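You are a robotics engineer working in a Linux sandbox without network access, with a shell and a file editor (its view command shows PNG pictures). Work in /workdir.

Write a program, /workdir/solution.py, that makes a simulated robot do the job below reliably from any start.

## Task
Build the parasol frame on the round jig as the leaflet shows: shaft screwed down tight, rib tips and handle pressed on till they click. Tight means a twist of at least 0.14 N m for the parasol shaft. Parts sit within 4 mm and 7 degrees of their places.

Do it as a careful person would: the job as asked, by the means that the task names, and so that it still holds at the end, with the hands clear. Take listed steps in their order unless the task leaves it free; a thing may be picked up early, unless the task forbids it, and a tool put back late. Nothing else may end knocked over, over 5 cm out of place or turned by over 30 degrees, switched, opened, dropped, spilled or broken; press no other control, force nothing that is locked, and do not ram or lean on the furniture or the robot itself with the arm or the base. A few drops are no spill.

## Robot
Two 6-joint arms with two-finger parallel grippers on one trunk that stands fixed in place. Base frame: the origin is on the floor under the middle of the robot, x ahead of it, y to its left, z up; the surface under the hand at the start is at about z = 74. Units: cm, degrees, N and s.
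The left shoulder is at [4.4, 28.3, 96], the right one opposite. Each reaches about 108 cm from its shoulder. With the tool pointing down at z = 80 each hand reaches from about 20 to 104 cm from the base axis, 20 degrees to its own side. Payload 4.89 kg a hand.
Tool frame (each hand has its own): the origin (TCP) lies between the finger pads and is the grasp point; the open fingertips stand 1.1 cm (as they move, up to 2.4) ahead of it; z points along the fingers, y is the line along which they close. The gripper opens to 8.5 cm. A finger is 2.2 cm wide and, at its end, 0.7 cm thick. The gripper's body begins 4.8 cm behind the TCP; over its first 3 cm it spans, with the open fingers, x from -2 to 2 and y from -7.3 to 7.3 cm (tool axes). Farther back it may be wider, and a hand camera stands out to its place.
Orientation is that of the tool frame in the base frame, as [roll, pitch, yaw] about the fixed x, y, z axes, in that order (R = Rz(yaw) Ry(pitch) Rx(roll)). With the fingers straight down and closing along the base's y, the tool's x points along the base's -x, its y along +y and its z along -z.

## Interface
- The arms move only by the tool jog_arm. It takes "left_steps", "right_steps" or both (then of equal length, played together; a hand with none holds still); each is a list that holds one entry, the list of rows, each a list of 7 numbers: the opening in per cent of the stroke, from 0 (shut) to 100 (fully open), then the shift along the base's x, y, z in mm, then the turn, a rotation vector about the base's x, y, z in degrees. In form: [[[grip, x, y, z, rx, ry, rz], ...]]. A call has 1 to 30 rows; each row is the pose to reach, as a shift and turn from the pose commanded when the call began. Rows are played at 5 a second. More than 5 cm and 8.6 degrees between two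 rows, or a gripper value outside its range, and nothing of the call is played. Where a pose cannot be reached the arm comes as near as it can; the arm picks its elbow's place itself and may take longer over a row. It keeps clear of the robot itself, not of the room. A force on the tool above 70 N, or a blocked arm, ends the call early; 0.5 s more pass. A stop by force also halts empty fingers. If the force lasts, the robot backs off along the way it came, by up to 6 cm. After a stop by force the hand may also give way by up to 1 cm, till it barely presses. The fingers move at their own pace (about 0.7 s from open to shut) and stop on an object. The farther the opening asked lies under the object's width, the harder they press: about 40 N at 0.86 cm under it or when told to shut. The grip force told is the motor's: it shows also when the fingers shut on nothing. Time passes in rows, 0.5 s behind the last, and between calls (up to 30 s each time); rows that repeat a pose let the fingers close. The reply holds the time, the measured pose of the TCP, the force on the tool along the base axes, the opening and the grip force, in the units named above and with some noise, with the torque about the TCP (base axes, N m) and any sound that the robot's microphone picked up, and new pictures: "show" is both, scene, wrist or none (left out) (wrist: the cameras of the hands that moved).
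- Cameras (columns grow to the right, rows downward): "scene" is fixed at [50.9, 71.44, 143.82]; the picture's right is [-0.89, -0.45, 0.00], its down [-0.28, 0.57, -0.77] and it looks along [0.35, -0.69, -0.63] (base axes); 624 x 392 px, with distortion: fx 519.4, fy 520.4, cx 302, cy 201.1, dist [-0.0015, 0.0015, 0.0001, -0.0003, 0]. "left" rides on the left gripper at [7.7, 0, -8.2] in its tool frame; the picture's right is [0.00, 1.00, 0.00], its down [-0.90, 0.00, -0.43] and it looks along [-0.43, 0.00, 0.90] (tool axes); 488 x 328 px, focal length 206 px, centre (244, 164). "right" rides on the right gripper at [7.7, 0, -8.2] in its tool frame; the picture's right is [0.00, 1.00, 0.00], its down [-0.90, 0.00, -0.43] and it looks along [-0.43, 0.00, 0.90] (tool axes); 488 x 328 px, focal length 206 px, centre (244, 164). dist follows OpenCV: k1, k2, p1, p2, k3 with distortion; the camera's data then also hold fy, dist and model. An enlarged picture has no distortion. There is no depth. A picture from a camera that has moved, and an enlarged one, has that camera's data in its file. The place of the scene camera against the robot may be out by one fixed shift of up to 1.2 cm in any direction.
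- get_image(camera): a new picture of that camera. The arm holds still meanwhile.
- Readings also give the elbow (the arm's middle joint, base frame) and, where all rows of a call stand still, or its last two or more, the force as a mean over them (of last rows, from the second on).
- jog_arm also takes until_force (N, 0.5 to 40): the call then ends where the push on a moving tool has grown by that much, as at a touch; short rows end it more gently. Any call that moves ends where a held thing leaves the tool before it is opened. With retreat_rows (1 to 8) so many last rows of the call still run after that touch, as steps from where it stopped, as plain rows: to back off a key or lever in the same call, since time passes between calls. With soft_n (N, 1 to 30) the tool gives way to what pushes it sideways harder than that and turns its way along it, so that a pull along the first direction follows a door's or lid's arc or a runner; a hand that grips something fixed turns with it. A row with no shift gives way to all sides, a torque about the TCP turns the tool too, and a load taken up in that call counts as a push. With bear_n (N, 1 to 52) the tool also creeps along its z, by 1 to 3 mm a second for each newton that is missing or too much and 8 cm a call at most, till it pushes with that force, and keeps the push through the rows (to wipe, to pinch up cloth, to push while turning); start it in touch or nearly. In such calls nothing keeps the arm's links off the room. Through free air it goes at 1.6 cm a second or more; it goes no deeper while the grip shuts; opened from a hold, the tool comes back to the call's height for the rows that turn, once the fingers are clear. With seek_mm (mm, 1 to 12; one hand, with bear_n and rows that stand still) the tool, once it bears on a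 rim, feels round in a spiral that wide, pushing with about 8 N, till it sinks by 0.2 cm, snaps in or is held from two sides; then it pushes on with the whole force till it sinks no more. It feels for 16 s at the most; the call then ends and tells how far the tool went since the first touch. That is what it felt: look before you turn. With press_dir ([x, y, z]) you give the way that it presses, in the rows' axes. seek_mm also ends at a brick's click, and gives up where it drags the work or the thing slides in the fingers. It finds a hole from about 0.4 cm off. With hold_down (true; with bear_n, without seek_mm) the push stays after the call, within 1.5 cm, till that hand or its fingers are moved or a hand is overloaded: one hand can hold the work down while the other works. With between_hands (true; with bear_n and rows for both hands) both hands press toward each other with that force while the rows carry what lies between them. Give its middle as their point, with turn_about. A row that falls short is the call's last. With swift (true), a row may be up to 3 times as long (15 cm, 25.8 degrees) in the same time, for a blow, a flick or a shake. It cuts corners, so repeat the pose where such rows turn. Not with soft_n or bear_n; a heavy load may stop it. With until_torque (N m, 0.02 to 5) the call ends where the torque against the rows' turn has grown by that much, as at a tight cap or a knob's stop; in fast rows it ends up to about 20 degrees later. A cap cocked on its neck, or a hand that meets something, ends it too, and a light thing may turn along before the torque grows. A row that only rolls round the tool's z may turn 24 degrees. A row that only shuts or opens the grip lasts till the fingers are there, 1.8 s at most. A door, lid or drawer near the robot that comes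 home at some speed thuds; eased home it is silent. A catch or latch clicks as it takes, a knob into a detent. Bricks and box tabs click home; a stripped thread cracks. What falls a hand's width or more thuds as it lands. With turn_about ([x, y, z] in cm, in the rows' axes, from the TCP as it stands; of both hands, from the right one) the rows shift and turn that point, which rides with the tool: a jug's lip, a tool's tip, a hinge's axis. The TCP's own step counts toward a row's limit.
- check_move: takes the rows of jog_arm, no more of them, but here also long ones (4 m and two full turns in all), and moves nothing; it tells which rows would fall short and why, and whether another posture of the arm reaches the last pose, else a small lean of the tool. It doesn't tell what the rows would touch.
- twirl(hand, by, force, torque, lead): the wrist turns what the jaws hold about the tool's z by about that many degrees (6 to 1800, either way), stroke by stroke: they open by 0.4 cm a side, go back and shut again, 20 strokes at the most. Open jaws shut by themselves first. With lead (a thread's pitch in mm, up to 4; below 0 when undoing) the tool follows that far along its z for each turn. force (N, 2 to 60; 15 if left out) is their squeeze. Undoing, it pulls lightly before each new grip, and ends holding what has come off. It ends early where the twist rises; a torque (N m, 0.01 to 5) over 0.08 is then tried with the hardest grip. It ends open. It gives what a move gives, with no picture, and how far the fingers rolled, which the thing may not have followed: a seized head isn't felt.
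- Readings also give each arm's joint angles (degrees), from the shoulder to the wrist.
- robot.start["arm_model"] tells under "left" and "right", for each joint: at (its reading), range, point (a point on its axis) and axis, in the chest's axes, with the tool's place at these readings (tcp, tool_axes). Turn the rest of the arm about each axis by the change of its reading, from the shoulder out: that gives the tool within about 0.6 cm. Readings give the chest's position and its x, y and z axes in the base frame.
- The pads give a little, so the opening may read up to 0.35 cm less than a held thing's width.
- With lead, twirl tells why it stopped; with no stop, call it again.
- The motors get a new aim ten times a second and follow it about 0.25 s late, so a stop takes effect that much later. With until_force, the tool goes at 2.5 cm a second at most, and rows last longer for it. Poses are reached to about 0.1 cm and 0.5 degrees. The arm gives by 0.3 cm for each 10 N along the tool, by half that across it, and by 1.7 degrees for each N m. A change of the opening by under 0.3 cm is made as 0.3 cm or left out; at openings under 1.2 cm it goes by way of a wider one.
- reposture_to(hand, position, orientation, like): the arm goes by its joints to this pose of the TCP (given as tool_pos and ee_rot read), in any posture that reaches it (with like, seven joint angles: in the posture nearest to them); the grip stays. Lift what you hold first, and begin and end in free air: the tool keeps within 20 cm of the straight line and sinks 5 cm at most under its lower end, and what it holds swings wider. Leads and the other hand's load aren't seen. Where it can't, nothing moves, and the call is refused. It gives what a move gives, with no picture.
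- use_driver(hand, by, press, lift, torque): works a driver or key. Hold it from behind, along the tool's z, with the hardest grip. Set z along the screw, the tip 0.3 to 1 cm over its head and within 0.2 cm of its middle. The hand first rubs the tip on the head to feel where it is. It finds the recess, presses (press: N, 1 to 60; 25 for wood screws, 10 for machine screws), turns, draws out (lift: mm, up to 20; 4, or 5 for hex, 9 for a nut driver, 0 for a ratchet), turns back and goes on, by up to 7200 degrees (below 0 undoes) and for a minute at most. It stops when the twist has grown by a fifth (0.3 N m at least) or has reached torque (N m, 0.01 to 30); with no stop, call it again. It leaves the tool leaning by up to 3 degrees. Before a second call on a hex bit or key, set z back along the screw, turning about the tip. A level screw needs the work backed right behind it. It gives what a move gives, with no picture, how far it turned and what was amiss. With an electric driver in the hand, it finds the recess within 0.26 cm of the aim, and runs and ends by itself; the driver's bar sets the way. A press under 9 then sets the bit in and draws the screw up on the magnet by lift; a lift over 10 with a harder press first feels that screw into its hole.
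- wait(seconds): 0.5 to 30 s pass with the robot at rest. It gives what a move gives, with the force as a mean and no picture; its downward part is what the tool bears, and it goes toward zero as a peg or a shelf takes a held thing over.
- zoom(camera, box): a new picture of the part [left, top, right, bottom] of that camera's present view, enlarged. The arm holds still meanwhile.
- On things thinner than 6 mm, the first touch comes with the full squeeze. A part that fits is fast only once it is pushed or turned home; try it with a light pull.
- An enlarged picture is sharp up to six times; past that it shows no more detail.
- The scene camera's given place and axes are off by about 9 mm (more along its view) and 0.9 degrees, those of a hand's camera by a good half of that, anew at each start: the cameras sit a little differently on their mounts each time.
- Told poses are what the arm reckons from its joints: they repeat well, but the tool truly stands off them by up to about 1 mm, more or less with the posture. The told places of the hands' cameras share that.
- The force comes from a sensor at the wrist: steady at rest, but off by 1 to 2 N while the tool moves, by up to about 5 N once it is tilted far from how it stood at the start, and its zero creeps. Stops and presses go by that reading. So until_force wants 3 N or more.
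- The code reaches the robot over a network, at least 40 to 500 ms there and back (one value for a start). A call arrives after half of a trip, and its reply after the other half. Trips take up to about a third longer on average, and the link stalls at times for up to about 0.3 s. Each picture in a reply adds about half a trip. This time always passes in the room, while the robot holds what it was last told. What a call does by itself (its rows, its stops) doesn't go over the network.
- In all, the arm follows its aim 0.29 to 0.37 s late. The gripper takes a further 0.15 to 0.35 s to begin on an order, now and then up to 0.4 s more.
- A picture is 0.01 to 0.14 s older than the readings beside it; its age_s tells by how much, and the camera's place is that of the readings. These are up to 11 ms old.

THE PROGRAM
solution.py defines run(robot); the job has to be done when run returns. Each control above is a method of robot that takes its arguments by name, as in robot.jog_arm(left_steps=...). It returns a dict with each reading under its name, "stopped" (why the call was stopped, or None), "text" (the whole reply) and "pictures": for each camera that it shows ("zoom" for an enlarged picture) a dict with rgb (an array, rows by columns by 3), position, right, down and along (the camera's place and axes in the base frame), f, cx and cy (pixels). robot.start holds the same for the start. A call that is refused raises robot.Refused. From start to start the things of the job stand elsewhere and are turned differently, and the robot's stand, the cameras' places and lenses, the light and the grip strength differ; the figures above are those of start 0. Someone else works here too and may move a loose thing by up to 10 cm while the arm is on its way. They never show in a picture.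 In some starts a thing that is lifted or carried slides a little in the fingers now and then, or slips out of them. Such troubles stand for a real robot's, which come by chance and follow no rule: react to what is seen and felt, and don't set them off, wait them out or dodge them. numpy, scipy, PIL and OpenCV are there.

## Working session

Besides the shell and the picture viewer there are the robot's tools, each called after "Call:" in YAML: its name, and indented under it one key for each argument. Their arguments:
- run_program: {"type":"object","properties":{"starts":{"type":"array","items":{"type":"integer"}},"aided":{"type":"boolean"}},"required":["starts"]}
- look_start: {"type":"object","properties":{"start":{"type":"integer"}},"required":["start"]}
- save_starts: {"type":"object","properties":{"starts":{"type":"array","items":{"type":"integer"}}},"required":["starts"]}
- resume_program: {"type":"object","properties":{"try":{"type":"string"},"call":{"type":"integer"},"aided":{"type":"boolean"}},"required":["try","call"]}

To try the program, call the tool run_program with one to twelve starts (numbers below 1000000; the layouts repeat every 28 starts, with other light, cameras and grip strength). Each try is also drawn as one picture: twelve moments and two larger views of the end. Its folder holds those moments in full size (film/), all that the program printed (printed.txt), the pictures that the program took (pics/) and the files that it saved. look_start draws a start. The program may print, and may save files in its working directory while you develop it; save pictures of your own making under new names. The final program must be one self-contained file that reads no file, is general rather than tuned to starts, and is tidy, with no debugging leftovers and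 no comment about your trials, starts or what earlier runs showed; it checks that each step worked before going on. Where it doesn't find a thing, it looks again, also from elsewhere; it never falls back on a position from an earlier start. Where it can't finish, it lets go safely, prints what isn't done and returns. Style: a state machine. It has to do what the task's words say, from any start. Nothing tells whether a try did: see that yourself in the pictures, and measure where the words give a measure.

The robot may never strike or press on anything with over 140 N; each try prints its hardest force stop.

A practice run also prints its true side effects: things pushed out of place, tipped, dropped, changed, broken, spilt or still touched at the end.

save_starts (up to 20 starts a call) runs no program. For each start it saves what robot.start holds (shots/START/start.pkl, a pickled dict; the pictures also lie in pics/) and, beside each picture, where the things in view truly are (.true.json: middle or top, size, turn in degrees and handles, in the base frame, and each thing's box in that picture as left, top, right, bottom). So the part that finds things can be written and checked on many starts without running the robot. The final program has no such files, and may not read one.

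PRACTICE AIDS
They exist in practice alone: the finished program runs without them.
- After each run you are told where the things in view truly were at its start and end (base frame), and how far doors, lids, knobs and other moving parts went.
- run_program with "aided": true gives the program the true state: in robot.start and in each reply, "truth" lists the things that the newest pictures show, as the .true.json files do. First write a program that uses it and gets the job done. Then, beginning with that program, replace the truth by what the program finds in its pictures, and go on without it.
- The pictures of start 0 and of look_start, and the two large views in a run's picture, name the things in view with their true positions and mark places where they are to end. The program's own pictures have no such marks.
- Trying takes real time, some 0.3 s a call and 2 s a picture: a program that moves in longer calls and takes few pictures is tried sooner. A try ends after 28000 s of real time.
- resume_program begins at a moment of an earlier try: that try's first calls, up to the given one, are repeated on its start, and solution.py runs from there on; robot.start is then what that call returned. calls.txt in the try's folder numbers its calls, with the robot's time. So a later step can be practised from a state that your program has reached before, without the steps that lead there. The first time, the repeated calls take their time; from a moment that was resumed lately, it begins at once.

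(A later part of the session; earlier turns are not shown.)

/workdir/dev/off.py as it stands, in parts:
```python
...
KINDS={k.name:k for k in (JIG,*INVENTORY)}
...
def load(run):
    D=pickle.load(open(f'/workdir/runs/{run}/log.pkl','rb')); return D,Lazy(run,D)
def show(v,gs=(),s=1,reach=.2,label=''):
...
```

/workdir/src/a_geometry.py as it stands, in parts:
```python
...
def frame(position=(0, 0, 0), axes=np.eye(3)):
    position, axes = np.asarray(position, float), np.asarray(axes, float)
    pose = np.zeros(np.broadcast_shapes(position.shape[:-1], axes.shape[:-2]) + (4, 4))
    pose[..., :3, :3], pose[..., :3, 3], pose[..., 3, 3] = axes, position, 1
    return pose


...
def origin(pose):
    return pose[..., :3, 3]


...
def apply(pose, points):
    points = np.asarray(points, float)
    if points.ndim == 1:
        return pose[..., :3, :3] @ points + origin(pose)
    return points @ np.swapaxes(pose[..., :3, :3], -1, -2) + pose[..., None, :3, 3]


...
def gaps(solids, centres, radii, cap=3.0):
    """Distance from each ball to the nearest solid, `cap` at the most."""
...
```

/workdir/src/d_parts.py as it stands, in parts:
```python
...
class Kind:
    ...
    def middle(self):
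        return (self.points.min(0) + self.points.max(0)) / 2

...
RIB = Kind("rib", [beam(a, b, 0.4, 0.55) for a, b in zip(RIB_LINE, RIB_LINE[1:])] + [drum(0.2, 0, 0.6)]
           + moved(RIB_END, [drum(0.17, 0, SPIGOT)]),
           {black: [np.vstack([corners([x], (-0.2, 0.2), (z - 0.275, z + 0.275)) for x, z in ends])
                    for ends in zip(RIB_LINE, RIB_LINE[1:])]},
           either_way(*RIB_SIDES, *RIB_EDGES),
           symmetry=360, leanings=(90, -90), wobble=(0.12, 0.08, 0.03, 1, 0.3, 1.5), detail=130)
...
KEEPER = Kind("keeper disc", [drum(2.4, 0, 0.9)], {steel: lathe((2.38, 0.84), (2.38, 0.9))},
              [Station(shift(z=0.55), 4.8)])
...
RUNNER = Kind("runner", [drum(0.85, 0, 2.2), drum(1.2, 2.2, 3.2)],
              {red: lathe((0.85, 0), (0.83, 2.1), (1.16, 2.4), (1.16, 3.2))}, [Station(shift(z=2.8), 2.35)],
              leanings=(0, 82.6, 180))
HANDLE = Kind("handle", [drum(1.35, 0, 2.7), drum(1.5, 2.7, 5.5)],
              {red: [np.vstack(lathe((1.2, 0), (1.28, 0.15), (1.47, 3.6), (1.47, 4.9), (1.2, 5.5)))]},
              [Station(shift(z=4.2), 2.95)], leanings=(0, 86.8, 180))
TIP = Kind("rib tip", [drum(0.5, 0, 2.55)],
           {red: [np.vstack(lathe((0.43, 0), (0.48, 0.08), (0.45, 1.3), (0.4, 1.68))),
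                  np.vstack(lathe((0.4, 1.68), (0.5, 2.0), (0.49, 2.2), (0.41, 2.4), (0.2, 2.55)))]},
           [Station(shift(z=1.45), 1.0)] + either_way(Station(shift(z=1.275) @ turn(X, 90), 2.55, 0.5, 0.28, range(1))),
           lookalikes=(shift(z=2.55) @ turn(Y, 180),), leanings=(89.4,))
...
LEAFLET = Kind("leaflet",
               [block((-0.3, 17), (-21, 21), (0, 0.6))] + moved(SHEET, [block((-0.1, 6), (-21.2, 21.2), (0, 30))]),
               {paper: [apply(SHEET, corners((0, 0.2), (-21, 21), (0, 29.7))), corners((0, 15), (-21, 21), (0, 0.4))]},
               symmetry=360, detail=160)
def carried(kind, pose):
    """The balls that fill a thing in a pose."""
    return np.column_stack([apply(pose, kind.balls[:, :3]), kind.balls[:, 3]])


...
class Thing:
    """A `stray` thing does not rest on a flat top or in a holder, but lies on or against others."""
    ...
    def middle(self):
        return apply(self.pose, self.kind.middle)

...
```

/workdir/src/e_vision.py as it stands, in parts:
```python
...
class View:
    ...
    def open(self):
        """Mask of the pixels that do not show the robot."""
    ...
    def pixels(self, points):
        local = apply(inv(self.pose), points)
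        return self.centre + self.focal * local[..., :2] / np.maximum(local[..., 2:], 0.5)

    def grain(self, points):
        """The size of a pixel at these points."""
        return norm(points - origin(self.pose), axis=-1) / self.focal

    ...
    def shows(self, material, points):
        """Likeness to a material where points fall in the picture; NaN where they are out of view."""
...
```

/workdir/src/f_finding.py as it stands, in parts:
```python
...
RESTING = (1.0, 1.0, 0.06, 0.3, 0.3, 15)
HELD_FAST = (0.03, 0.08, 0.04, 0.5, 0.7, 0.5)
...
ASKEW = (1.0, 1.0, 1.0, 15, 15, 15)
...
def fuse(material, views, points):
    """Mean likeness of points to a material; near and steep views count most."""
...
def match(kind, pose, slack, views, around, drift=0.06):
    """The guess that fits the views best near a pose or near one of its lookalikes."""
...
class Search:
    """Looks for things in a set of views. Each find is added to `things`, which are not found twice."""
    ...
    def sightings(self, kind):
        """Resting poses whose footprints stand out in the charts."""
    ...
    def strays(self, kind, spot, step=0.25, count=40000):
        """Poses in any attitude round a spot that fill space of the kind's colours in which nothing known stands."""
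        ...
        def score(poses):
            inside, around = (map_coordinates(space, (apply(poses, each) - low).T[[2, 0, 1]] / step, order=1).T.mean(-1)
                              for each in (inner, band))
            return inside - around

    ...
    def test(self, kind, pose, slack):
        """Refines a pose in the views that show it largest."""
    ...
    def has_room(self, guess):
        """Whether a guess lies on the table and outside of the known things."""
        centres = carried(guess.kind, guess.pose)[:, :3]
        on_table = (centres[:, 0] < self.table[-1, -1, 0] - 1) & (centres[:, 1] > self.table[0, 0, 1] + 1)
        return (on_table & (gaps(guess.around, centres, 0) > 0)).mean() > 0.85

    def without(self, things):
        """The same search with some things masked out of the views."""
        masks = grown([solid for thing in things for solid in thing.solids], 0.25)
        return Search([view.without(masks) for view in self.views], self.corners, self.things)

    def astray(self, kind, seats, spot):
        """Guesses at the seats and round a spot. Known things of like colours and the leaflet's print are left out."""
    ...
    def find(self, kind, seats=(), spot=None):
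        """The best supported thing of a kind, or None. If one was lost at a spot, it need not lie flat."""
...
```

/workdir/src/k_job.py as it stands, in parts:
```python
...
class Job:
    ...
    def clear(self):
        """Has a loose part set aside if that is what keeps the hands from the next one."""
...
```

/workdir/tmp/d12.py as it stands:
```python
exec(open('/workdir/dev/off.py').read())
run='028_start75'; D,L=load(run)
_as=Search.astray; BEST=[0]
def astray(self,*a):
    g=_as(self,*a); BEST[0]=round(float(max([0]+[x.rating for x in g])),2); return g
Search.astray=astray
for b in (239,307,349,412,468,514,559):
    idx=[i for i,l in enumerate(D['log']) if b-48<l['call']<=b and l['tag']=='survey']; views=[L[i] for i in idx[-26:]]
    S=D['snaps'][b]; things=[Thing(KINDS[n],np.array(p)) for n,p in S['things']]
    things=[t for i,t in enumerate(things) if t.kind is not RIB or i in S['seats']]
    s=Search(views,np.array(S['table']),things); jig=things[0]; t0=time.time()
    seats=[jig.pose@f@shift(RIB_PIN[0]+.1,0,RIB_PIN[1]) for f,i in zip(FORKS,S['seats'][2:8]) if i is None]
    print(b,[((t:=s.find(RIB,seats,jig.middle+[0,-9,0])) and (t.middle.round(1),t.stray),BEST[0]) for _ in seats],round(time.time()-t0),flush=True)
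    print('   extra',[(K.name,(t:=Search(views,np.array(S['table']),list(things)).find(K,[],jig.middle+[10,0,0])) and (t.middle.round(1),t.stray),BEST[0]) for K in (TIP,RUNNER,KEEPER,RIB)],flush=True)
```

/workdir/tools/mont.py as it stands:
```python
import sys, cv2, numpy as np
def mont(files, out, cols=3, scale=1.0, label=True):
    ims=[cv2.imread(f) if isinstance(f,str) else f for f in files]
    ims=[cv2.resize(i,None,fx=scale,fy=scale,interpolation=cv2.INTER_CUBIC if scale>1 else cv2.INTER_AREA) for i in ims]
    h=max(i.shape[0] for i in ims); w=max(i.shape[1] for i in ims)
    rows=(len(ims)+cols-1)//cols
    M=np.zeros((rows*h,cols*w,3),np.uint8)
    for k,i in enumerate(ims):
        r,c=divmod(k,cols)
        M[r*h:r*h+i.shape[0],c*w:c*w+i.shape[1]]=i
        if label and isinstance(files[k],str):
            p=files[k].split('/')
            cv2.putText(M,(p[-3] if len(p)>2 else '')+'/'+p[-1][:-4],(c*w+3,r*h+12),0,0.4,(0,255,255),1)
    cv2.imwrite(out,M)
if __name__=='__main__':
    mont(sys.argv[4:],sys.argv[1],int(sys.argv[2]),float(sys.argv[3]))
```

```bash
cd /workdir && cat > tmp/d13.py <<'EOF'
exec(open('/workdir/dev/off.py').read())
run='028_start75'; D,L=load(run); ims=[]
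for b in (307,514,412):
    idx=[i for i,l in enumerate(D['log']) if b-48<l['call']<=b and l['tag']=='survey']; views=[L[i] for i in idx[-26:]]
    S=D['snaps'][b]; things=[Thing(KINDS[n],np.array(p)) for n,p in S['things']]
    things=[t for i,t in enumerate(things) if t.kind is not RIB or i in S['seats']]
    s=Search(views,np.array(S['table']),things); jig=things[0]
    gs=s.astray(TIP,[],jig.middle+[10,0,0])+[s.test(TIP,p,RESTING) for p in s.sightings(TIP)]
    g=max(gs,key=lambda g:g.rating); m=apply(g.pose,TIP.middle); print(b,g.support,g.seen,m,s.test(TIP,g.pose,(0,)*6).rating,gaps(s.solids,carried(TIP,g.pose)[:,:3],0).round(1))
    vs=sorted([v for v in views if np.isfinite(v.shows(green,apply(g.pose,TIP.points))).mean()>.4],key=lambda v:v.grain(m))[:6]
    for v in vs:
        im=show(v,[g],3); c=(v.pixels(m)*3).astype(int); im=np.pad(im,((150,150),(150,150),(0,0))); ims.append(im[c[1]:c[1]+300,c[0]:c[0]+300])
mont(ims,'/workdir/tmp/m.png',6,.8)
EOF
export OMP_NUM_THREADS=1; timeout 560 python3 tmp/d13.py
```

```text
307 0.9581440009915969 0.892857136878882 [ 86.94 -16.41  76.98] 0.24667628960772708 [0.3 0.3 0.3]
514 0.8879361504774346 1.0701905554062343 [ 96.01 -25.6   76.95] 0.14429740063969984 [0.3 0.3 0.4]
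412 0.8572091260119237 1.999999986436782 [65.78 34.68 74.39] 0.8607891889392997 [3. 3. 3.]
```

View /workdir/tmp/m.png

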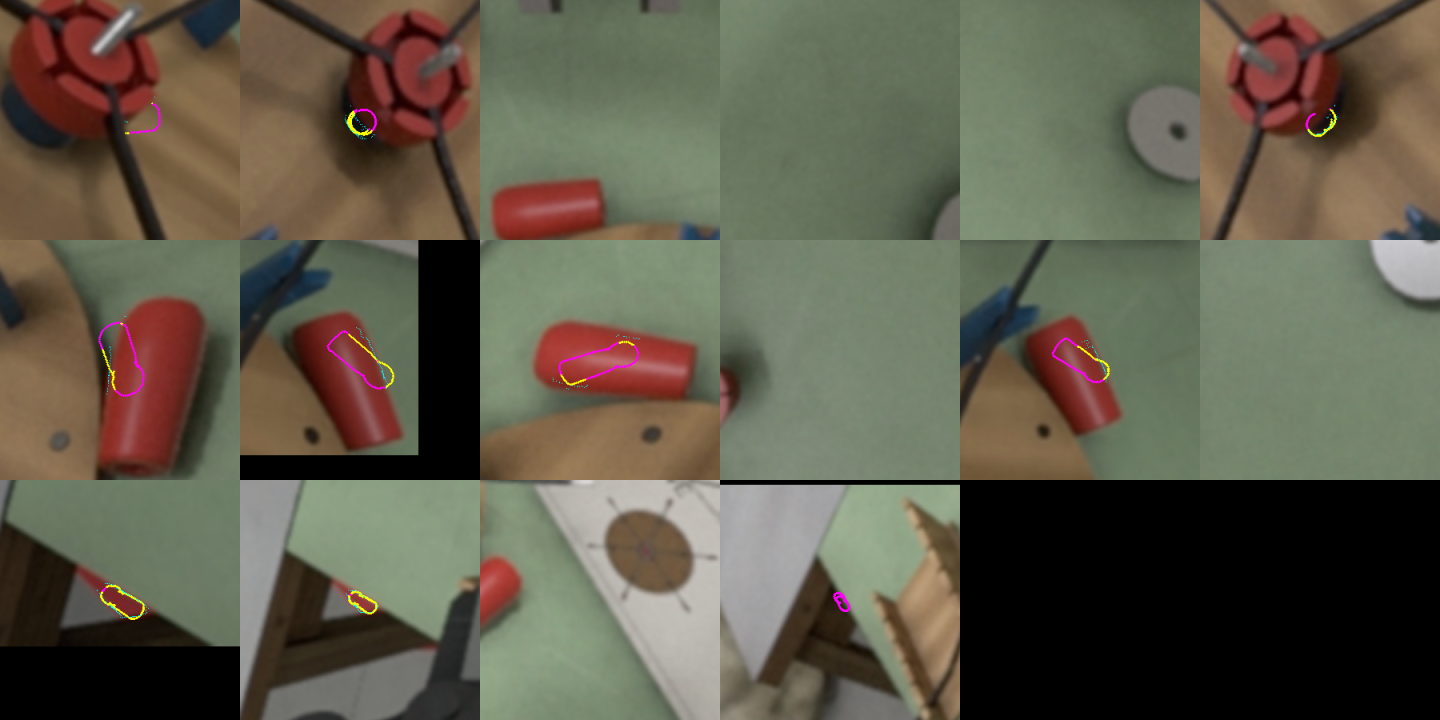

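```bash
cd /workdir && tools/e <<'EOF'
sub('f_', '''        guesses = list(filter(self.has_room, (clear.test(kind, pose, ASKEW) for pose in poses)))
''', '''        guesses = [guess for pose in poses if self.has_room(guess := clear.test(kind, pose, ASKEW))
                   and self.test(kind, guess.pose, HELD_FAST).rating > 0.35]
''', '''        on_table = (centres[:, 0] < self.table[-1, -1, 0] - 1) & (centres[:, 1] > self.table[0, 0, 1] + 1)
        return (on_table & (gaps(guess.around, centres, 0) > 0)).mean() > 0.85
''', '''        (front, right, _), (back, left, _), (xs, ys, _) = *self.corners, centres.T
        free = (xs < back - 1.2) & (ys > right + 1) & (gaps(guess.around, centres, 0) > 0)
        return free.mean() > 0.85 and xs.mean() > front + 0.4 and ys.mean() < left - 0.4
''')
EOF
export OMP_NUM_THREADS=1; cat tmp/d3.py; python3 -c "
import pickle
print({k:v['table'] for k,v in pickle.load(open('runs/028_start75/log.pkl','rb'))['snaps'].items()}[412])"; timeout 560 python3 tmp/d12.py; grep -l "stray" runs/*/trace.txt
```

```text
exec(open('/workdir/dev/off.py').read())
for run in sys.argv[1:]:
    D,L=load(run)
    groups=[];cur=[]
    first=min(D['snaps'])
    idx=[i for i,l in enumerate(D['log']) if l['call']<=first and l['tag']=='survey']
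    views=[L[i] for i in idx[-18:]]
    S=D['snaps'][first]
    old=[Thing(KINDS[n],np.array(p)) for n,p in S['things']]
    s=Search(views,np.array(S['table']),old[:1]); t0=time.process_time()
    for kind,count in INVENTORY.items():
        for _ in range(count):
            if not s.find(kind): break
    msg=[]
    for a,b,tag in((s.things,old,'new'),(old,s.things,'old')):
        for t in a:
            if not any(o.kind is t.kind and within(t.kind.spun_like(t.pose,o.pose),o.pose,.4,6) for o in b): msg.append((tag,t.kind.name,t.middle,angle_between(t.pose[:3,2],Z).round()))
    print(run,len(s.things),len(old),round(time.process_time()-t0),msg,flush=True)
[[66.0, -74.0, 73.89172728223535], [125.0, 46.5, 73.89172728223535]]
239 [((array([77.3, 19. , 77.9]), False), 0), ((array([75.7,  6.7, 77.9]), False), 0), ((array([ 87.2, -23.4,  80.5]), True), 0.86), ((array([97.2, -8. , 80.7]), True), 0.63)] 41
   extra [('rib tip', None, 0.0), ('runner', None, 0.0), ('keeper disc', None, 0.0), ('rib', (array([118.6,   0.9,  76.4]), True), 0.63)]
307 [((array([75.6,  6.7, 77.9]), False), 0.63), ((array([77.2, 19. , 77.9]), False), 0.63), ((array([98.8, -6.8, 80.1]), True), 0.73)] 20
   extra [('rib tip', (array([ 86.9, -16.4,  77. ]), True), 0.86), ('runner', None, 0.0), ('keeper disc', None, 0.0), ('rib', None, 0.35)]
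349 [((array([75.7,  6.7, 77.9]), False), 0.35), ((array([77.3, 19. , 77.9]), False), 0.35), ((array([98.7, -6.4, 80.2]), True), 0.6)] 20
   extra [('rib tip', None, 0.0), ('runner', None, 0.0), ('keeper disc', (array([ 98.1, -20.2,  83.1]), True), 0.6), ('rib', None, 0.37)]
412 [((array([75.7,  6.7, 77.9]), False), 0.37), ((array([97.9, -7.5, 80.5]), True), 0.71)] 17
   extra [('rib tip', (array([ 88. , -16. ,  76.5]), True), 0.74), ('runner', None, 0.0), ('keeper disc', None, 0.45), ('rib', None, 0.46)]
468 [((array([75.6,  6.7, 77.9]), False), 0.46), ((array([97.7, -7.7, 80.4]), True), 0.75)] 15
   extra [('rib tip', None, 0.0), ('runner', None, 0.0), ('keeper disc', None, 0.0), ('rib', None, 0.51)]
514 [((array([75.6,  6.7, 77.9]), False), 0.51), ((array([97.3, -8. , 80.5]), True), 0.78)] 16
   extra [('rib tip', None, 0.0), ('runner', None, 0.0), ('keeper disc', None, 0.45), ('rib', None, 0.0)]
559 [((array([75.6,  6.8, 77.9]), False), 0.0), ((array([97.3, -8.1, 80.5]), True), 0.86)] 17
   extra [('rib tip', None, 0.0), ('runner', None, 0.0), ('keeper disc', None, 0.5), ('rib', (array([117.4,   1.7,  80.4]), True), 0.53)]
runs/020_start56/trace.txt
runs/020_start57/trace.txt
runs/020_start58/trace.txt
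runs/020_start59/trace.txt
runs/020_start60/trace.txt
runs/020_start63/trace.txt
runs/020_start64/trace.txt
runs/020_start65/trace.txt
runs/020_start69/trace.txt
runs/021_start88/trace.txt
runs/021_start92/trace.txt
runs/022_start39/trace.txt
runs/023_start17/trace.txt
runs/027_start114/trace.txt
runs/028_start75/trace.txt
```

```bash
cd /workdir && cat > tmp/d14.py <<'EOF'
"""regression on lost parts found in logged runs"""
exec(open('/workdir/dev/off.py').read())
import re
for run in sys.argv[1:]:
    T=open(f'runs/{run}/trace.txt').read().splitlines(); D=None
    for i,l in enumerate(T):
        m=re.match(r"  found (.*?) \(array\(\[(.*?)\]\), 'stray'",l)
        if not m: continue
        if D is None: D,L=load(run)
        K=KINDS[m[1]]; at=np.array(m[2].split(','),float)
        nxt=[x for x in T[i:] if x[:1].isupper() or x.startswith('  !!')]; b=int(nxt[0].split()[2]); a=int([x for x in T[:i] if x.startswith('SURVEY')][-1].split()[2])
        if b not in D['snaps']: continue
        views=[L[j] for j,x in enumerate(D['log']) if a<x['call']<=b]
        S=D['snaps'][b]; things=[Thing(KINDS[n],np.array(p)) for n,p in S['things']]; things=[t for t in things if not(t.kind is K and norm(t.middle-at)<.6)]
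        s=Search(views,np.array(S['table']),things); gs=sorted(s.astray(K,[],at+[3,3,0]),key=lambda g:-g.rating)
        print(run,b,K.name,at.round(),[(round(float(g.rating),2),round(float(g.seen),1),round(float(s.test(K,g.pose,HELD_FAST).rating),2),float(norm(apply(g.pose,K.middle)-at).round(1))) for g in gs[:2]],' '.join(x.split()[0] if x[0]!=' ' else x[:40] for x in nxt[1:5]),flush=True)
EOF
export OMP_NUM_THREADS=1; R=$(grep -l "stray" runs/*/trace.txt | cut -d/ -f2); (timeout 560 python3 tmp/d14.py $(echo $R | cut -d' ' -f1-7) > tmp/k1.txt 2>&1 &); timeout 560 python3 tmp/d14.py $(echo $R | cut -d' ' -f8-14) > tmp/k2.txt 2>&1; sleep 60; cat tmp/k1.txt tmp/k2.txt
```

```text
020_start56 302 rib [79. 30. 78.] [] PICK INSERT CHECK PLAN
020_start56 552 shaft [ 81. -25.  81.] [] PICK   !! the shaft is not where it was seen RECOVER SURVEY
020_start57 457 shaft [83. -5. 87.] [] PICK INSERT CHECK PLAN
020_start58 340 rib [79. 18. 77.] [] PICK OFFER PLAN PICK
020_start59 360 rib [95.  8. 80.] [] PICK   !! the rib is not where it was seen RECOVER SURVEY
020_start59 407 rib [96.  9. 80.] [] PICK   !! the rib is not where it was seen RECOVER SURVEY
020_start59 514 rib [96.  9. 80.] [] PICK   !! the rib is not where it was seen RECOVER SURVEY
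020_start59 559 rib [111.  23.  78.] [] NUDGE   !! no hand reaches the rib RECOVER SURVEY
020_start59 603 rib [90.  7. 81.] [] PICK   !! the rib is not where it was seen RECOVER SURVEY
020_start59 647 rib [96.  9. 80.] [] PICK   !! the rib is not where it was seen RECOVER SURVEY
020_start59 695 rib [110.  28.  81.] [] PICK   !! the rib is not where it was seen RECOVER SURVEY
020_start59 797 rib [90.  6. 81.] [] PICK   !! the rib does not come free RECOVER SURVEY
020_start59 847 rib [97.  8. 77.] [] PICK   !! the rib is not where it was seen RECOVER SURVEY
020_start59 892 rib [90.  6. 81.] [] PICK INSERT PLAN INSERT
020_start60 152 rib [92. 29. 79.] [] PICK INSERT CHECK PLAN
020_start60 309 rib [102.   1.  80.] [] PICK   !! the rib is not where it was seen RECOVER SURVEY
020_start60 354 rib [89.  3. 75.] [] PICK PLAN PICK INSERT
020_start63 137 crown [90. -3. 77.] [] PICK PLAN PICK PLAN
020_start63 238 rib [86. 35. 78.] [] PICK OFFER PLAN PICK
020_start64 191 rib [87. -8. 80.] [] PICK INSERT CHECK PLAN
020_start64 261 rib [99. -1. 80.] [] PICK   !! the rib is not where it was seen RECOVER SURVEY
020_start64 308 rib [117.  14.  78.] [] NUDGE   !! no hand reaches the rib RECOVER SURVEY
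020_start64 350 rib [100.   1.  79.] [] PICK   !! the fingers closed to 0.00 cm on th RECOVER SURVEY
020_start64 403 rib [101.  -6.  80.] [] PICK   !! the rib is not where it was seen RECOVER SURVEY
020_start65 406 shaft [ 80. -11.  75.] [] PICK INSERT CHECK PLAN
020_start69 424 rib [83. 26. 79.] [] PICK INSERT CHECK PLAN
020_start69 603 runner [87.  1. 86.] [] PICK INSERT   !! - RECOVER
021_start88 231 rib [102.   3.  76.] [(0.38, 1.6, 0.38, 22.1), (0.36, 1.7, 0.36, 21.8)] NUDGE RECOVER SURVEY PLAN
021_start88 278 rib [102.   2.  75.] [(0.61, 1.9, 0.57, 28.9), (0.57, 2.0, 0.57, 28.7)] NUDGE RECOVER SURVEY PLAN
021_start88 435 rib [101.   3.  76.] [(0.36, 1.6, 0.36, 22.9)] NUDGE RECOVER SURVEY PLAN
021_start88 482 rib [101.   4.  75.] [(0.68, 1.3, 0.67, 28.2), (0.65, 1.2, 0.65, 26.6)] NUDGE RECOVER SURVEY PLAN
021_start88 529 rib [101.   4.  75.] [] NUDGE RECOVER SURVEY PLAN
021_start92 806 rib tip [84. -0. 79.] [] PICK   !! the rib tip is not where it was see RECOVER SURVEY
022_start39 158 crown [ 86. -31.  77.] [(0.93, 3.6, 0.92, 0.0), (0.93, 3.6, 0.92, 0.0)] PICK SET_DOWN PLAN PICK
022_start39 798 rib tip [ 86. -16.  78.] [] NUDGE   !! no hand reaches the rib tip RECOVER SURVEY
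022_start39 841 rib tip [ 84. -14.  79.] [] NUDGE   !! no hand reaches the rib tip RECOVER SURVEY
022_start39 1137 rib tip [ 86. -17.  80.] [] PICK   !! the rib tip is not where it was see RECOVER SURVEY
022_start39 1185 rib tip [ 85. -13.  77.] [] NUDGE   !! no hand reaches the rib tip RECOVER SURVEY
022_start39 1226 rib tip [ 85. -14.  77.] [] NUDGE   !! no hand reaches the rib tip RECOVER SURVEY
022_start39 1267 rib tip [ 85. -15.  77.] [] NUDGE   !! no hand reaches the rib tip RECOVER SURVEY
022_start39 1310 rib tip [ 85. -14.  77.] [] NUDGE   !! no hand reaches the rib tip FINISH RECOVER
023_start17 1125 rib tip [95. -9. 82.] [(0.73, 1.9, 0.73, 8.2), (0.73, 1.9, 0.73, 8.2)] PICK   !! the rib tip is not where it was see RECOVER SURVEY
027_start114 159 crown [ 70. -20.  77.] [(0.91, 3.6, 0.91, 0.0), (0.9, 3.6, 0.9, 0.0)] PICK HOVER INSERT CHECK
```

```bash
cd /workdir && cat dev/off.py; ls runs/020_start59 | head; ls runs/021_start88 | wc -l; cat > tmp/d15.py <<'EOF'
exec(open('/workdir/dev/off.py').read())
run='021_start88'; D,L=load(run); ims=[]
for b in (231,278,435):
    idx=[i for i,l in enumerate(D['log']) if b-55<l['call']<=b and l['tag']=='survey']; views=[L[i] for i in idx[-26:]]
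    S=D['snaps'][b]; things=[Thing(KINDS[n],np.array(p)) for n,p in S['things']]
    t=min(things,key=lambda t:norm(t.middle-[102,3,76])); things.remove(t)
    s=Search(views,np.array(S['table']),things)
    g=s.test(RIB,t.pose,ASKEW); m=apply(g.pose,RIB.middle); print(b,g.support,g.seen,m,s.has_room(g),s.test(RIB,g.pose,HELD_FAST).rating)
    clear=s.without(x for x in things if x.kind is RIB); c2=clear.without(x for x in things if x.kind is LEAFLET)
    for p in c2.strays(RIB,m+[3,3,0]):
        g1=clear.test(RIB,p,ASKEW); g2=c2.test(RIB,p,ASKEW); print('   ',apply(p,RIB.middle).round(1),round(g1.rating,2),s.has_room(g1),round(g2.rating,2),s.has_room(g2))
    f=s.find(RIB,[],m); print('find',f and (f.middle,f.stray))
    vs=sorted([v for v in views if np.isfinite(v.shows(green,apply(g.pose,RIB.points))).mean()>.4],key=lambda v:v.grain(m))[:3]
    ims+=[show(v,[g],2) for v in vs]
mont(ims,'/workdir/tmp/m.png',3,.5)
EOF
export OMP_NUM_THREADS=1; timeout 560 python3 tmp/d15.py
```

```text
import glob,pickle,sys,time,json
for f in sorted(glob.glob('/workdir/src/*.py')): exec(compile(open(f).read(),f,'exec'))
sys.path.insert(0,'/workdir/tools')
from mont import mont
np.set_printoptions(precision=2,suppress=True,linewidth=200)
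KINDS={k.name:k for k in (JIG,*INVENTORY)}
class Lazy:
    def __init__(s,run,D): s.run,s.D=run,D
    def __len__(s): return len(s.D['log'])
    def __getitem__(s,i):
        if isinstance(i,slice): return [s[j] for j in range(*i.indices(len(s)))]
        D=s.D; l=dict(D['log'][i])
        if 'img' in l:
            n,a,b=l['img']; f=open(f'/workdir/runs/{s.run}/{n}','rb'); f.seek(a); l['rgb']=cv2.imdecode(np.frombuffer(f.read(b),'u1'),1)
        elif 'rgb' not in l: l['rgb']=np.zeros((328,488,3),'u1')
        class Rb: start=dict(D['start'],**l['read'])
        c=Cell(Rb); v=View(l,Lens(*l['lens']),c.left.solids+c.right.solids); v.tag=l['tag']; v.side=l['side']; v.read=l['read']; v.cell=c; v.call=l.get('call'); v.truth=l.get('truth')
        v.things=[Thing(KINDS[n],p) for n,p in l['things'] if n in KINDS]; return v
def load(run):
    D=pickle.load(open(f'/workdir/runs/{run}/log.pkl','rb')); return D,Lazy(run,D)
def show(v,gs=(),s=1,reach=.2,label=''):
    im=cv2.resize((255*np.clip(v.rgb[...,::-1]/230,0,1)**.8).astype('u1'),None,fx=s,fy=s,interpolation=cv2.INTER_CUBIC)
    for g in gs:
        if isinstance(g,Thing): g=Guess(g.kind,g.pose,RESTING,around=[x for t in gs if t is not g for x in moved(t.pose,t.kind.solids)])
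        P,F,O,_=g.edges(v,np.zeros(3),reach)
        for p,f,o in zip(P,F,O):
            cv2.circle(im,tuple(np.round((v.pixels(p)+.5)*s-.5).astype(int).tolist()),1 if s>1 else 0,(0,255,255) if o==o else (255,0,255),-1)
            if o==o and s>1: cv2.circle(im,tuple(np.round((v.pixels(p+o*f)+.5)*s-.5).astype(int).tolist()),0,(255,255,0))
    if v.pose[2,1]>0: im=im[::-1,::-1].copy()
    cv2.putText(im,label,(3,14*s),0,.5*s,(255,255,255),s)
    return im
def six(M): return np.r_[origin(M),rotation_vector(M[:3,:3])]
def truths(n):
    T={}
    for f in glob.glob(f'/workdir/shots/{n%28}/pics/*.true.json'):
        for t in json.load(open(f))['things']: T[t['name'],tuple(t['centre'])]=t
    return list(T.values())
calls.txt
film.png
log.pkl
printed.txt
solution.py
trace.txt
11
231 0.8012295811583522 5.808450687716953 [102.01   3.2   75.55] True 0.8013996942035404
    [122.3  11.9  76.7] 0.39 True 0.41 True
    [120.7  13.6  77.5] 0.21 True 0.42 True
    [120.3  13.7  77.5] 0.29 True 0.33 True
    [120.8  14.2  76.3] 0.29 True 0.37 True
    [120.6  14.6  76.9] 0.3 True 0.37 True
    [121.   13.9  76.5] 0.44 True 0.56 True
    [121.9  12.9  76.8] 0.23 True 0.26 True
    [119.3  16.4  77.4] 0.24 True 0.36 True
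find None
278 0.8527034537732838 5.794366180649955 [101.52   1.91  75.5 ] True 0.853535325811754
    [123.7  20.2  78.8] 0.58 True 0.58 True
    [121.5  19.8  80.3] 0.55 True 0.55 True
    [121.4  19.9  80.7] 0.6 True 0.6 True
    [123.8  20.2  78.4] 0.56 True 0.56 True
    [123.7  21.3  78.4] 0.58 False 0.58 False
    [123.8  20.4  78.3] 0.3 False 0.3 False
    [120.6  19.8  80.6] 0.62 True 0.62 True
    [122.9  21.9  79.7] 0.62 True 0.64 True
find (array([121.06,  21.1 ,  80.44]), True)
435 0.792281930922165 5.985891424425541 [101.06   2.96  75.88] True 0.7742641569318811
    [119.1  16.3  78.2] 0.3 True 0.55 True
    [120.5  15.4  77. ] 0.34 True 0.59 True
    [120.   15.6  77. ] 0.37 True 0.59 True
    [119.1  16.1  77.9] 0.31 True 0.55 True
    [123.2  15.5  78.7] 0.24 True 0.21 True
    [123.8  14.5  78.2] 0.37 True 0.4 True
    [118.6  18.1  78.4] 0.22 True 0.49 True
    [123.6  15.7  79.6] 0.3 True 0.36 True
find None
```

View /workdir/tmp/m.png

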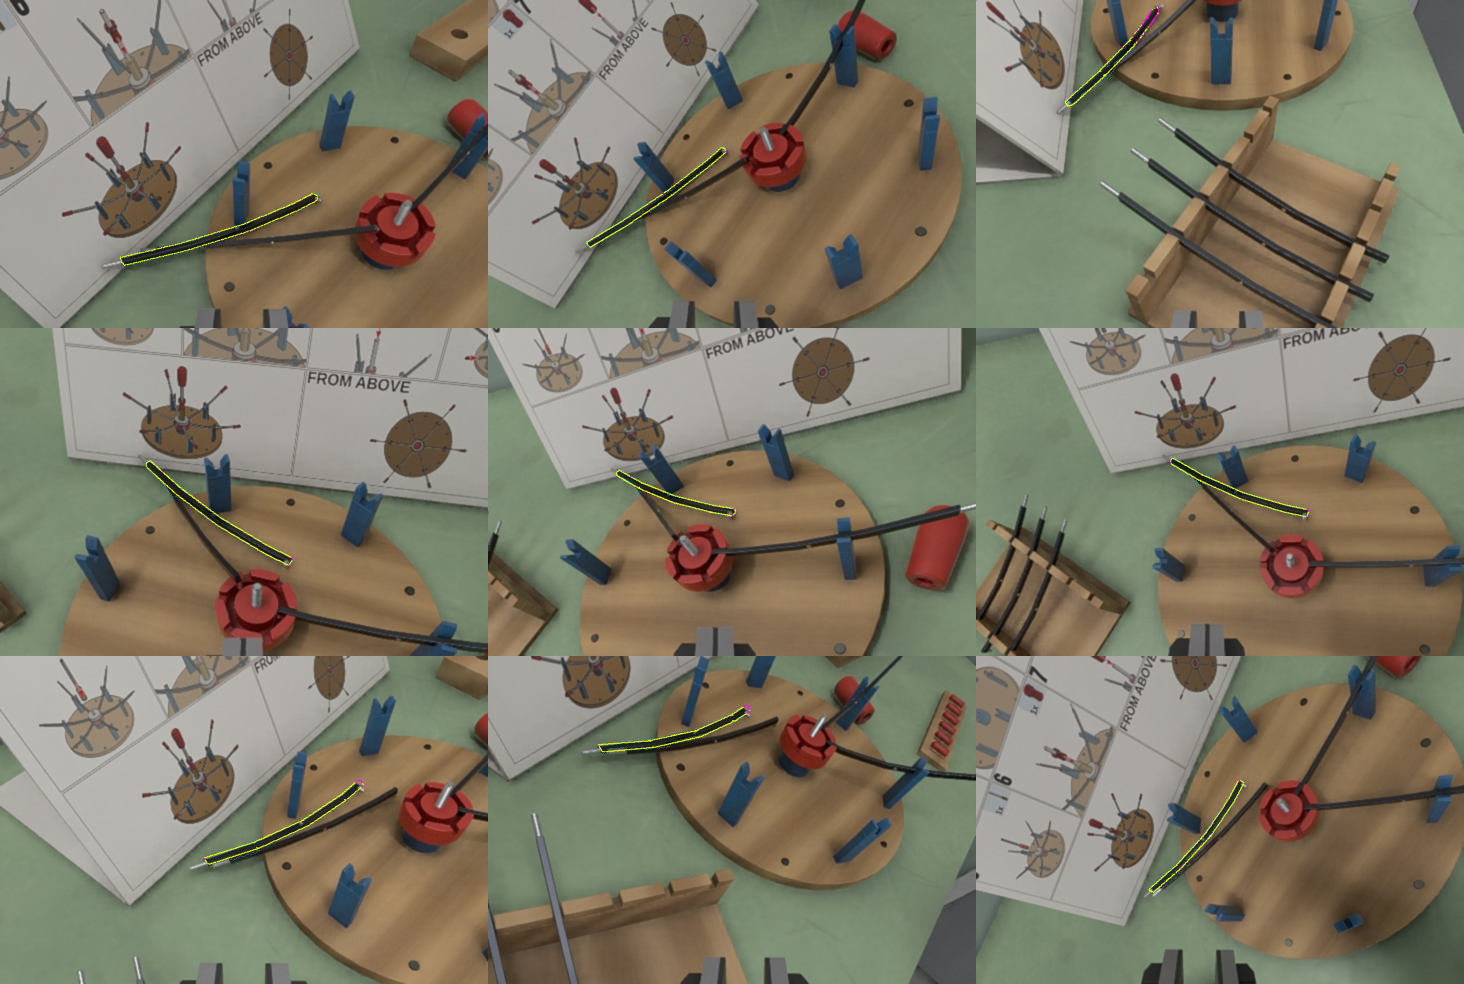

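```bash
cd /workdir && cat > tmp/d16.py <<'EOF'
"""benchmark of astray: hide a known thing, find it again"""
exec(open('/workdir/dev/off.py').read())
if len(sys.argv)>1: exec(open(sys.argv[1]).read())
import re
R=np.random.default_rng(1); tot={}
def trial(name,views,S,things,t):
    rest=[x for x in things if x is not t]; s=Search(views,np.array(S['table']),rest); K=t.kind
    gs=sorted(s.astray(K,[],t.middle+R.uniform(-8,8,3)),key=lambda g:-g.rating); d=[norm(apply(g.pose,K.middle)-t.middle) for g in gs]
    r='none' if not gs or gs[0].rating<.52 else 'ok' if d[0]<1 else 'near' if d[0]<3 else 'false'
    wrong=max([0]+[g.rating for g,x in zip(gs,d) if x>K.radius+1])
    tot.setdefault(K.name,[]).append(r); tot.setdefault('phantom',[]).append(str(wrong>.52))
    if r!='ok' or wrong>.52: print(name,K.name,t.middle.round(),r,[(round(float(g.rating),2),apply(g.pose,K.middle).round().tolist()) for g in gs[:3]],flush=True)
for run,bs in (('021_start88',(231,278,435,482,529)),('028_start75',(239,307,412,468,514,559))):
    D,L=load(run)
    for b in bs:
        views=[L[i] for i in [i for i,l in enumerate(D['log']) if b-55<l['call']<=b and l['tag']=='survey'][-26:]]
        S=D['snaps'][b]; things=[Thing(KINDS[n],np.array(p)) for n,p in S['things']]
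        if '88' in run: t=min(things,key=lambda t:norm(t.middle-[102,3,76]))
        else: things=[t for i,t in enumerate(things) if t.kind is not RIB or i in S['seats'] or t.middle[0]<90]; t=Thing(RIB,frame([97.4,-7.9,80.6]-RIB.middle))
        trial(run,views,S,things,t)
print({k:{x:v.count(x) for x in set(v)} for k,v in tot.items()}); tot={}
for run in sorted(glob.glob('runs/028_*'))[:10]:
    run=run[5:]; D,L=load(run); T=open(f'runs/{run}/trace.txt').read()
    a=[int(x) for x in re.findall(r'SURVEY call (\d+)',T)]; a=[x for x in a if x>120][:1]
    if not a: continue
    b=min(k for k in D['snaps'] if k>a[0]); views=[L[j] for j,x in enumerate(D['log']) if a[0]<x['call']<=b]
    S=D['snaps'][b]; things=[Thing(KINDS[n],np.array(p)) for n,p in S['things']]
    trial(run,views,S,things,max((t for t in things if t.kind is RIB),key=lambda t:t.middle[0]+R.random()*6))
    for K in (TIP,[KEEPER,RUNNER,HANDLE][R.integers(3)]): trial(run,views,S,things,next(t for t in things if t.kind is K))
print({k:{x:v.count(x) for x in set(v)} for k,v in tot.items()})
EOF
tools/e <<'EOF'
sub('f_', '''def fuse(material, views, points):
    """Mean likeness of points to a material; near and steep views count most."""
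    total, weight = 0, 1e-12
''', '''def fuse(material, views, points, doubt=1e-12):
    """Mean likeness of points to a material. Near and steep views count most; `doubt` fades what few of them show."""
    total, weight = 0, doubt
''', '''        low, high = np.clip([spot - 17 - kind.radius, spot + 17 + kind.radius], *self.corners)
''', '''        near, far = np.minimum(self.corners, [FARTHEST_X, np.inf, np.inf])
        low, high = np.clip([spot - 17 - kind.radius, spot + 17 + kind.radius], near, far)
''', '''fuse(material, self.views, layer) for layer''', '''fuse(material, self.views, layer, 1e-5) for layer''',
'''        poses = poses[np.argsort(np.concatenate([score(some) for some in np.array_split(poses, 10)]))[-200:]]
''', '''        poses = leaders(np.concatenate([score(some) for some in np.array_split(poses, 10)]), poses, 30)[:240]
''', '''        return distinct(kind, score(poses), poses @ frame(-kind.middle), 8)
''', '''        poses = leaders(score(poses), poses, 8)
        return distinct(kind, score(poses), poses @ frame(-kind.middle), 12)
''', '''def distinct(kind''', '''def leaders(scores, poses, most):
    """The poses by falling score, with no more than `most` from any one patch of the table."""
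    poses, counts = poses[np.argsort(-scores)], defaultdict(itertools.count)
    return poses[[next(counts[x, y]) < most for x, y, _ in origin(poses) // 6]]


def distinct(kind''', '''GRID = 0.25
''', '''GRID = 0.25
FARTHEST_X = 113.0
''')
sub('a_', 'from dataclasses', 'from collections import defaultdict\nfrom dataclasses')
EOF
head -17 src/a_geometry.py; awk 'length>120' src/*.py
export OMP_NUM_THREADS=1; (timeout 1500 python3 tmp/d16.py bak/src_12/f_finding.py > tmp/k1.txt 2>&1 &); timeout 570 python3 tmp/d16.py > tmp/k2.txt 2>&1; cat tmp/k1.txt; echo; cat tmp/k2.txt
```

```text
"""Builds the parasol frame on its jig. Units: cm, degrees, N; poses are 4x4 matrices in the base frame."""
import itertools
from collections import defaultdict
from dataclasses import dataclass, field, replace
from enum import Enum, auto
from functools import cached_property, lru_cache
from operator import itemgetter
from typing import NamedTuple

import cv2
import numpy as np
from numpy.linalg import inv, norm
from scipy.ndimage import map_coordinates, maximum_filter, uniform_filter
from scipy.optimize import linear_sum_assignment
from scipy.sparse.csgraph import dijkstra
from scipy.spatial.transform import Rotation

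021_start88 rib [102.   3.  76.] false [(0.69, [105.0, 3.0, 79.0]), (0.62, [120.0, 22.0, 79.0]), (0.56, [124.0, 22.0, 78.0])]
021_start88 rib [102.   2.  75.] near [(0.81, [102.0, 3.0, 76.0]), (0.79, [101.0, 2.0, 76.0]), (0.77, [101.0, 1.0, 76.0])]
021_start88 rib [101.   3.  76.] false [(0.55, [119.0, 17.0, 78.0]), (0.55, [119.0, 16.0, 78.0]), (0.54, [121.0, 15.0, 77.0])]
028_start75 rib [97. -8. 81.] false [(0.87, [100.0, -4.0, 80.0]), (0.79, [100.0, -7.0, 78.0]), (0.79, [100.0, -5.0, 79.0])]
028_start75 rib [97. -8. 81.] none [(0.47, [107.0, 7.0, 81.0]), (0.33, [112.0, 6.0, 86.0]), (0.21, [105.0, 8.0, 82.0])]
028_start75 rib [97. -8. 81.] false [(0.8, [99.0, -4.0, 81.0]), (0.77, [98.0, -5.0, 81.0]), (0.73, [101.0, -5.0, 78.0])]
028_start75 rib [97. -8. 81.] false [(0.56, [118.0, 2.0, 77.0]), (0.5, [118.0, 1.0, 76.0]), (0.43, [100.0, -5.0, 79.0])]
028_start75 rib [97. -8. 81.] false [(0.87, [100.0, -5.0, 80.0]), (0.86, [102.0, -4.0, 79.0]), (0.82, [100.0, -5.0, 80.0])]
028_start75 rib [97. -8. 81.] false [(0.79, [101.0, -3.0, 80.0]), (0.76, [101.0, -3.0, 81.0]), (0.74, [101.0, -3.0, 81.0])]
{'rib': {'false': 7, 'ok': 2, 'near': 1, 'none': 1}, 'phantom': {'True': 3, 'False': 8}}
028_start123 rib [95. -9. 80.] false [(0.52, [100.0, -9.0, 78.0]), (0.52, [71.0, -16.0, 82.0]), (0.51, [100.0, -8.0, 78.0])]
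028_start123 keeper disc [ 94. -60.  75.] near [(0.53, [95.0, -62.0, 73.0]), (0.36, [94.0, -61.0, 74.0]), (0.27, [95.0, -62.0, 76.0])]
028_start124 rib [90.  1. 80.] false [(0.78, [94.0, 3.0, 81.0]), (0.74, [95.0, 1.0, 78.0]), (0.65, [95.0, 2.0, 79.0])]
028_start125 rib [95. -4. 80.] none [(0.0, [102.0, -2.0, 81.0]), (0.0, [102.0, -1.0, 81.0]), (0.0, [102.0, -2.0, 81.0])]
028_start52 rib [95. -9. 80.] false [(0.8, [102.0, -10.0, 80.0]), (0.48, [102.0, -11.0, 80.0]), (0.39, [120.0, -25.0, 77.0])]
028_start53 rib [87.  9. 78.] none [(0.41, [67.0, 7.0, 75.0]), (0.3, [67.0, 5.0, 76.0]), (0.3, [67.0, 3.0, 77.0])]
028_start53 keeper disc [70. -9. 75.] none [(0.42, [70.0, -9.0, 74.0]), (0.32, [67.0, -14.0, 84.0]), (0.28, [68.0, -23.0, 84.0])]
028_start70 rib [95. -9. 80.] none [(0.5, [95.0, -25.0, 85.0]), (0.49, [95.0, -21.0, 78.0]), (0.47, [96.0, -21.0, 78.0])]
028_start71 rib [90. -4. 80.] false [(0.62, [114.0, -0.0, 76.0]), (0.49, [113.0, 1.0, 77.0]), (0.37, [113.0, 1.0, 77.0])]
028_start71 rib tip [ 68. -38.  75.] ok [(0.99, [68.0, -38.0, 75.0]), (0.98, [68.0, -38.0, 75.0]), (0.93, [67.0, -37.0, 81.0])]
028_start72 rib [90.  6. 80.] false [(0.91, [96.0, 9.0, 82.0]), (0.88, [97.0, 7.0, 80.0]), (0.85, [95.0, 8.0, 81.0])]
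028_start73 rib [90. -9. 80.] false [(0.64, [97.0, -10.0, 75.0]), (0.6, [94.0, -12.0, 82.0]), (0.6, [95.0, -11.0, 80.0])]
028_start73 rib tip [ 74. -42.  75.] ok [(0.95, [74.0, -42.0, 75.0]), (0.95, [74.0, -42.0, 75.0]), (0.94, [74.0, -42.0, 75.0])]
028_start73 keeper disc [ 69. -13.  75.] none [(0.16, [64.0, -14.0, 84.0]), (0.13, [64.0, -14.0, 84.0]), (0.13, [63.0, -15.0, 83.0])]
028_start75 rib [ 95. -19.  80.] false [(0.83, [100.0, -2.0, 80.0]), (0.82, [100.0, -4.0, 80.0]), (0.8, [99.0, -1.0, 81.0])]
{'rib': {'false': 7, 'none': 3}, 'phantom': {'True': 5, 'False': 25}, 'rib tip': {'ok': 10}, 'keeper disc': {'near': 1, 'none': 2}, 'runner': {'ok': 3}, 'handle': {'ok': 4}}

028_start75 rib [97. -8. 81.] none [(0.51, [100.0, -7.0, 79.0]), (0.38, [100.0, 0.0, 82.0]), (0.37, [99.0, -2.0, 81.0])]
028_start75 rib [97. -8. 81.] none [(0.49, [96.0, -10.0, 75.0]), (0.48, [97.0, -10.0, 75.0]), (0.46, [96.0, -10.0, 75.0])]
028_start75 rib [97. -8. 81.] false [(0.59, [101.0, -8.0, 77.0]), (0.56, [100.0, -7.0, 78.0]), (0.56, [100.0, -7.0, 78.0])]
028_start75 rib [97. -8. 81.] none [(0.42, [98.0, -6.0, 81.0]), (0.41, [101.0, -6.0, 78.0])]
028_start75 rib [97. -8. 81.] false [(0.56, [100.0, -8.0, 77.0]), (0.52, [98.0, -8.0, 78.0]), (0.45, [101.0, -5.0, 79.0])]
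028_start75 rib [97. -8. 81.] near [(0.69, [98.0, -8.0, 80.0]), (0.48, [102.0, -6.0, 76.0]), (0.46, [99.0, -7.0, 79.0])]
{'rib': {'ok': 5, 'none': 3, 'near': 1, 'false': 2}, 'phantom': {'False': 11}}
028_start123 rib [95. -9. 80.] none [(0.5, [102.0, -8.0, 78.0]), (0.42, [67.0, 0.0, 78.0]), (0.35, [67.0, -3.0, 76.0])]
028_start124 rib [90.  1. 80.] false [(0.54, [95.0, 2.0, 80.0]), (0.52, [95.0, 2.0, 80.0]), (0.51, [94.0, 3.0, 81.0])]
028_start124 rib tip [ 66. -44.  75.] ok [(0.97, [66.0, -44.0, 75.0]), (0.97, [66.0, -44.0, 75.0]), (0.89, [66.0, -44.0, 75.0])]
028_start125 rib [95. -4. 80.] false [(0.65, [101.0, -5.0, 77.0]), (0.49, [67.0, -21.0, 76.0]), (0.48, [68.0, -21.0, 77.0])]
028_start125 handle [69. -9. 75.] ok [(0.98, [69.0, -9.0, 76.0]), (0.65, [71.0, -10.0, 79.0]), (0.54, [72.0, -10.0, 80.0])]
028_start52 rib [95. -9. 80.] none [(0.42, [102.0, -11.0, 80.0]), (0.4, [102.0, -10.0, 80.0]), (0.38, [103.0, -10.0, 79.0])]
028_start52 rib tip [ 73. -49.  75.] ok [(0.98, [73.0, -49.0, 76.0]), (0.88, [72.0, -49.0, 76.0]), (0.66, [73.0, -48.0, 82.0])]
028_start53 rib [87.  9. 78.] none []
028_start53 rib tip [ 75. -37.  75.] false [(0.6, [73.0, -36.0, 80.0]), (0.52, [72.0, -35.0, 82.0]), (0.47, [71.0, -35.0, 84.0])]
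028_start53 keeper disc [70. -9. 75.] none [(0.31, [67.0, -25.0, 82.0])]
028_start70 rib [95. -9. 80.] none [(0.49, [87.0, -26.0, 77.0]), (0.42, [89.0, -28.0, 84.0]), (0.41, [89.0, -28.0, 83.0])]
028_start70 rib tip [ 73. -56.  75.] false [(0.62, [75.0, -54.0, 81.0]), (0.61, [75.0, -54.0, 82.0]), (0.61, [75.0, -54.0, 82.0])]
028_start70 handle [109. -41.  75.] ok [(1.0, [109.0, -41.0, 75.0]), (1.0, [109.0, -41.0, 75.0]), (0.96, [109.0, -41.0, 75.0])]
028_start71 rib [90. -4. 80.] false [(0.56, [92.0, -1.0, 82.0]), (0.52, [96.0, -6.0, 77.0]), (0.5, [93.0, -2.0, 82.0])]
028_start71 rib tip [ 68. -38.  75.] false [(0.99, [67.0, -34.0, 82.0]), (0.98, [68.0, -38.0, 75.0]), (0.93, [67.0, -34.0, 82.0])]
028_start72 rib [90.  6. 80.] false [(0.58, [97.0, 7.0, 80.0]), (0.56, [97.0, 9.0, 81.0]), (0.56, [95.0, 9.0, 81.0])]
028_start72 rib tip [ 77. -36.  75.] ok [(0.94, [77.0, -36.0, 75.0]), (0.61, [75.0, -33.0, 78.0]), (0.5, [76.0, -36.0, 81.0])]
028_start73 rib [90. -9. 80.] false [(0.54, [96.0, -11.0, 78.0]), (0.54, [91.0, -9.0, 80.0]), (0.51, [93.0, -9.0, 78.0])]
028_start73 rib tip [ 74. -42.  75.] ok [(0.95, [74.0, -42.0, 75.0]), (0.86, [75.0, -37.0, 82.0]), (0.43, [75.0, -37.0, 82.0])]
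028_start73 keeper disc [ 69. -13.  75.] none [(0.38, [64.0, -21.0, 83.0])]
028_start75 rib [ 95. -19.  80.] none []
028_start75 rib tip [ 73. -49.  75.] near [(0.96, [73.0, -49.0, 76.0]), (0.95, [73.0, -49.0, 75.0]), (0.95, [72.0, -49.0, 76.0])]
{'rib': {'none': 5, 'false': 5}, 'phantom': {'False': 20, 'True': 10}, 'rib tip': {'ok': 6, 'near': 1, 'false': 3}, 'keeper disc': {'ok': 1, 'none': 2}, 'runner': {'ok': 3}, 'handle': {'ok': 4}}
```

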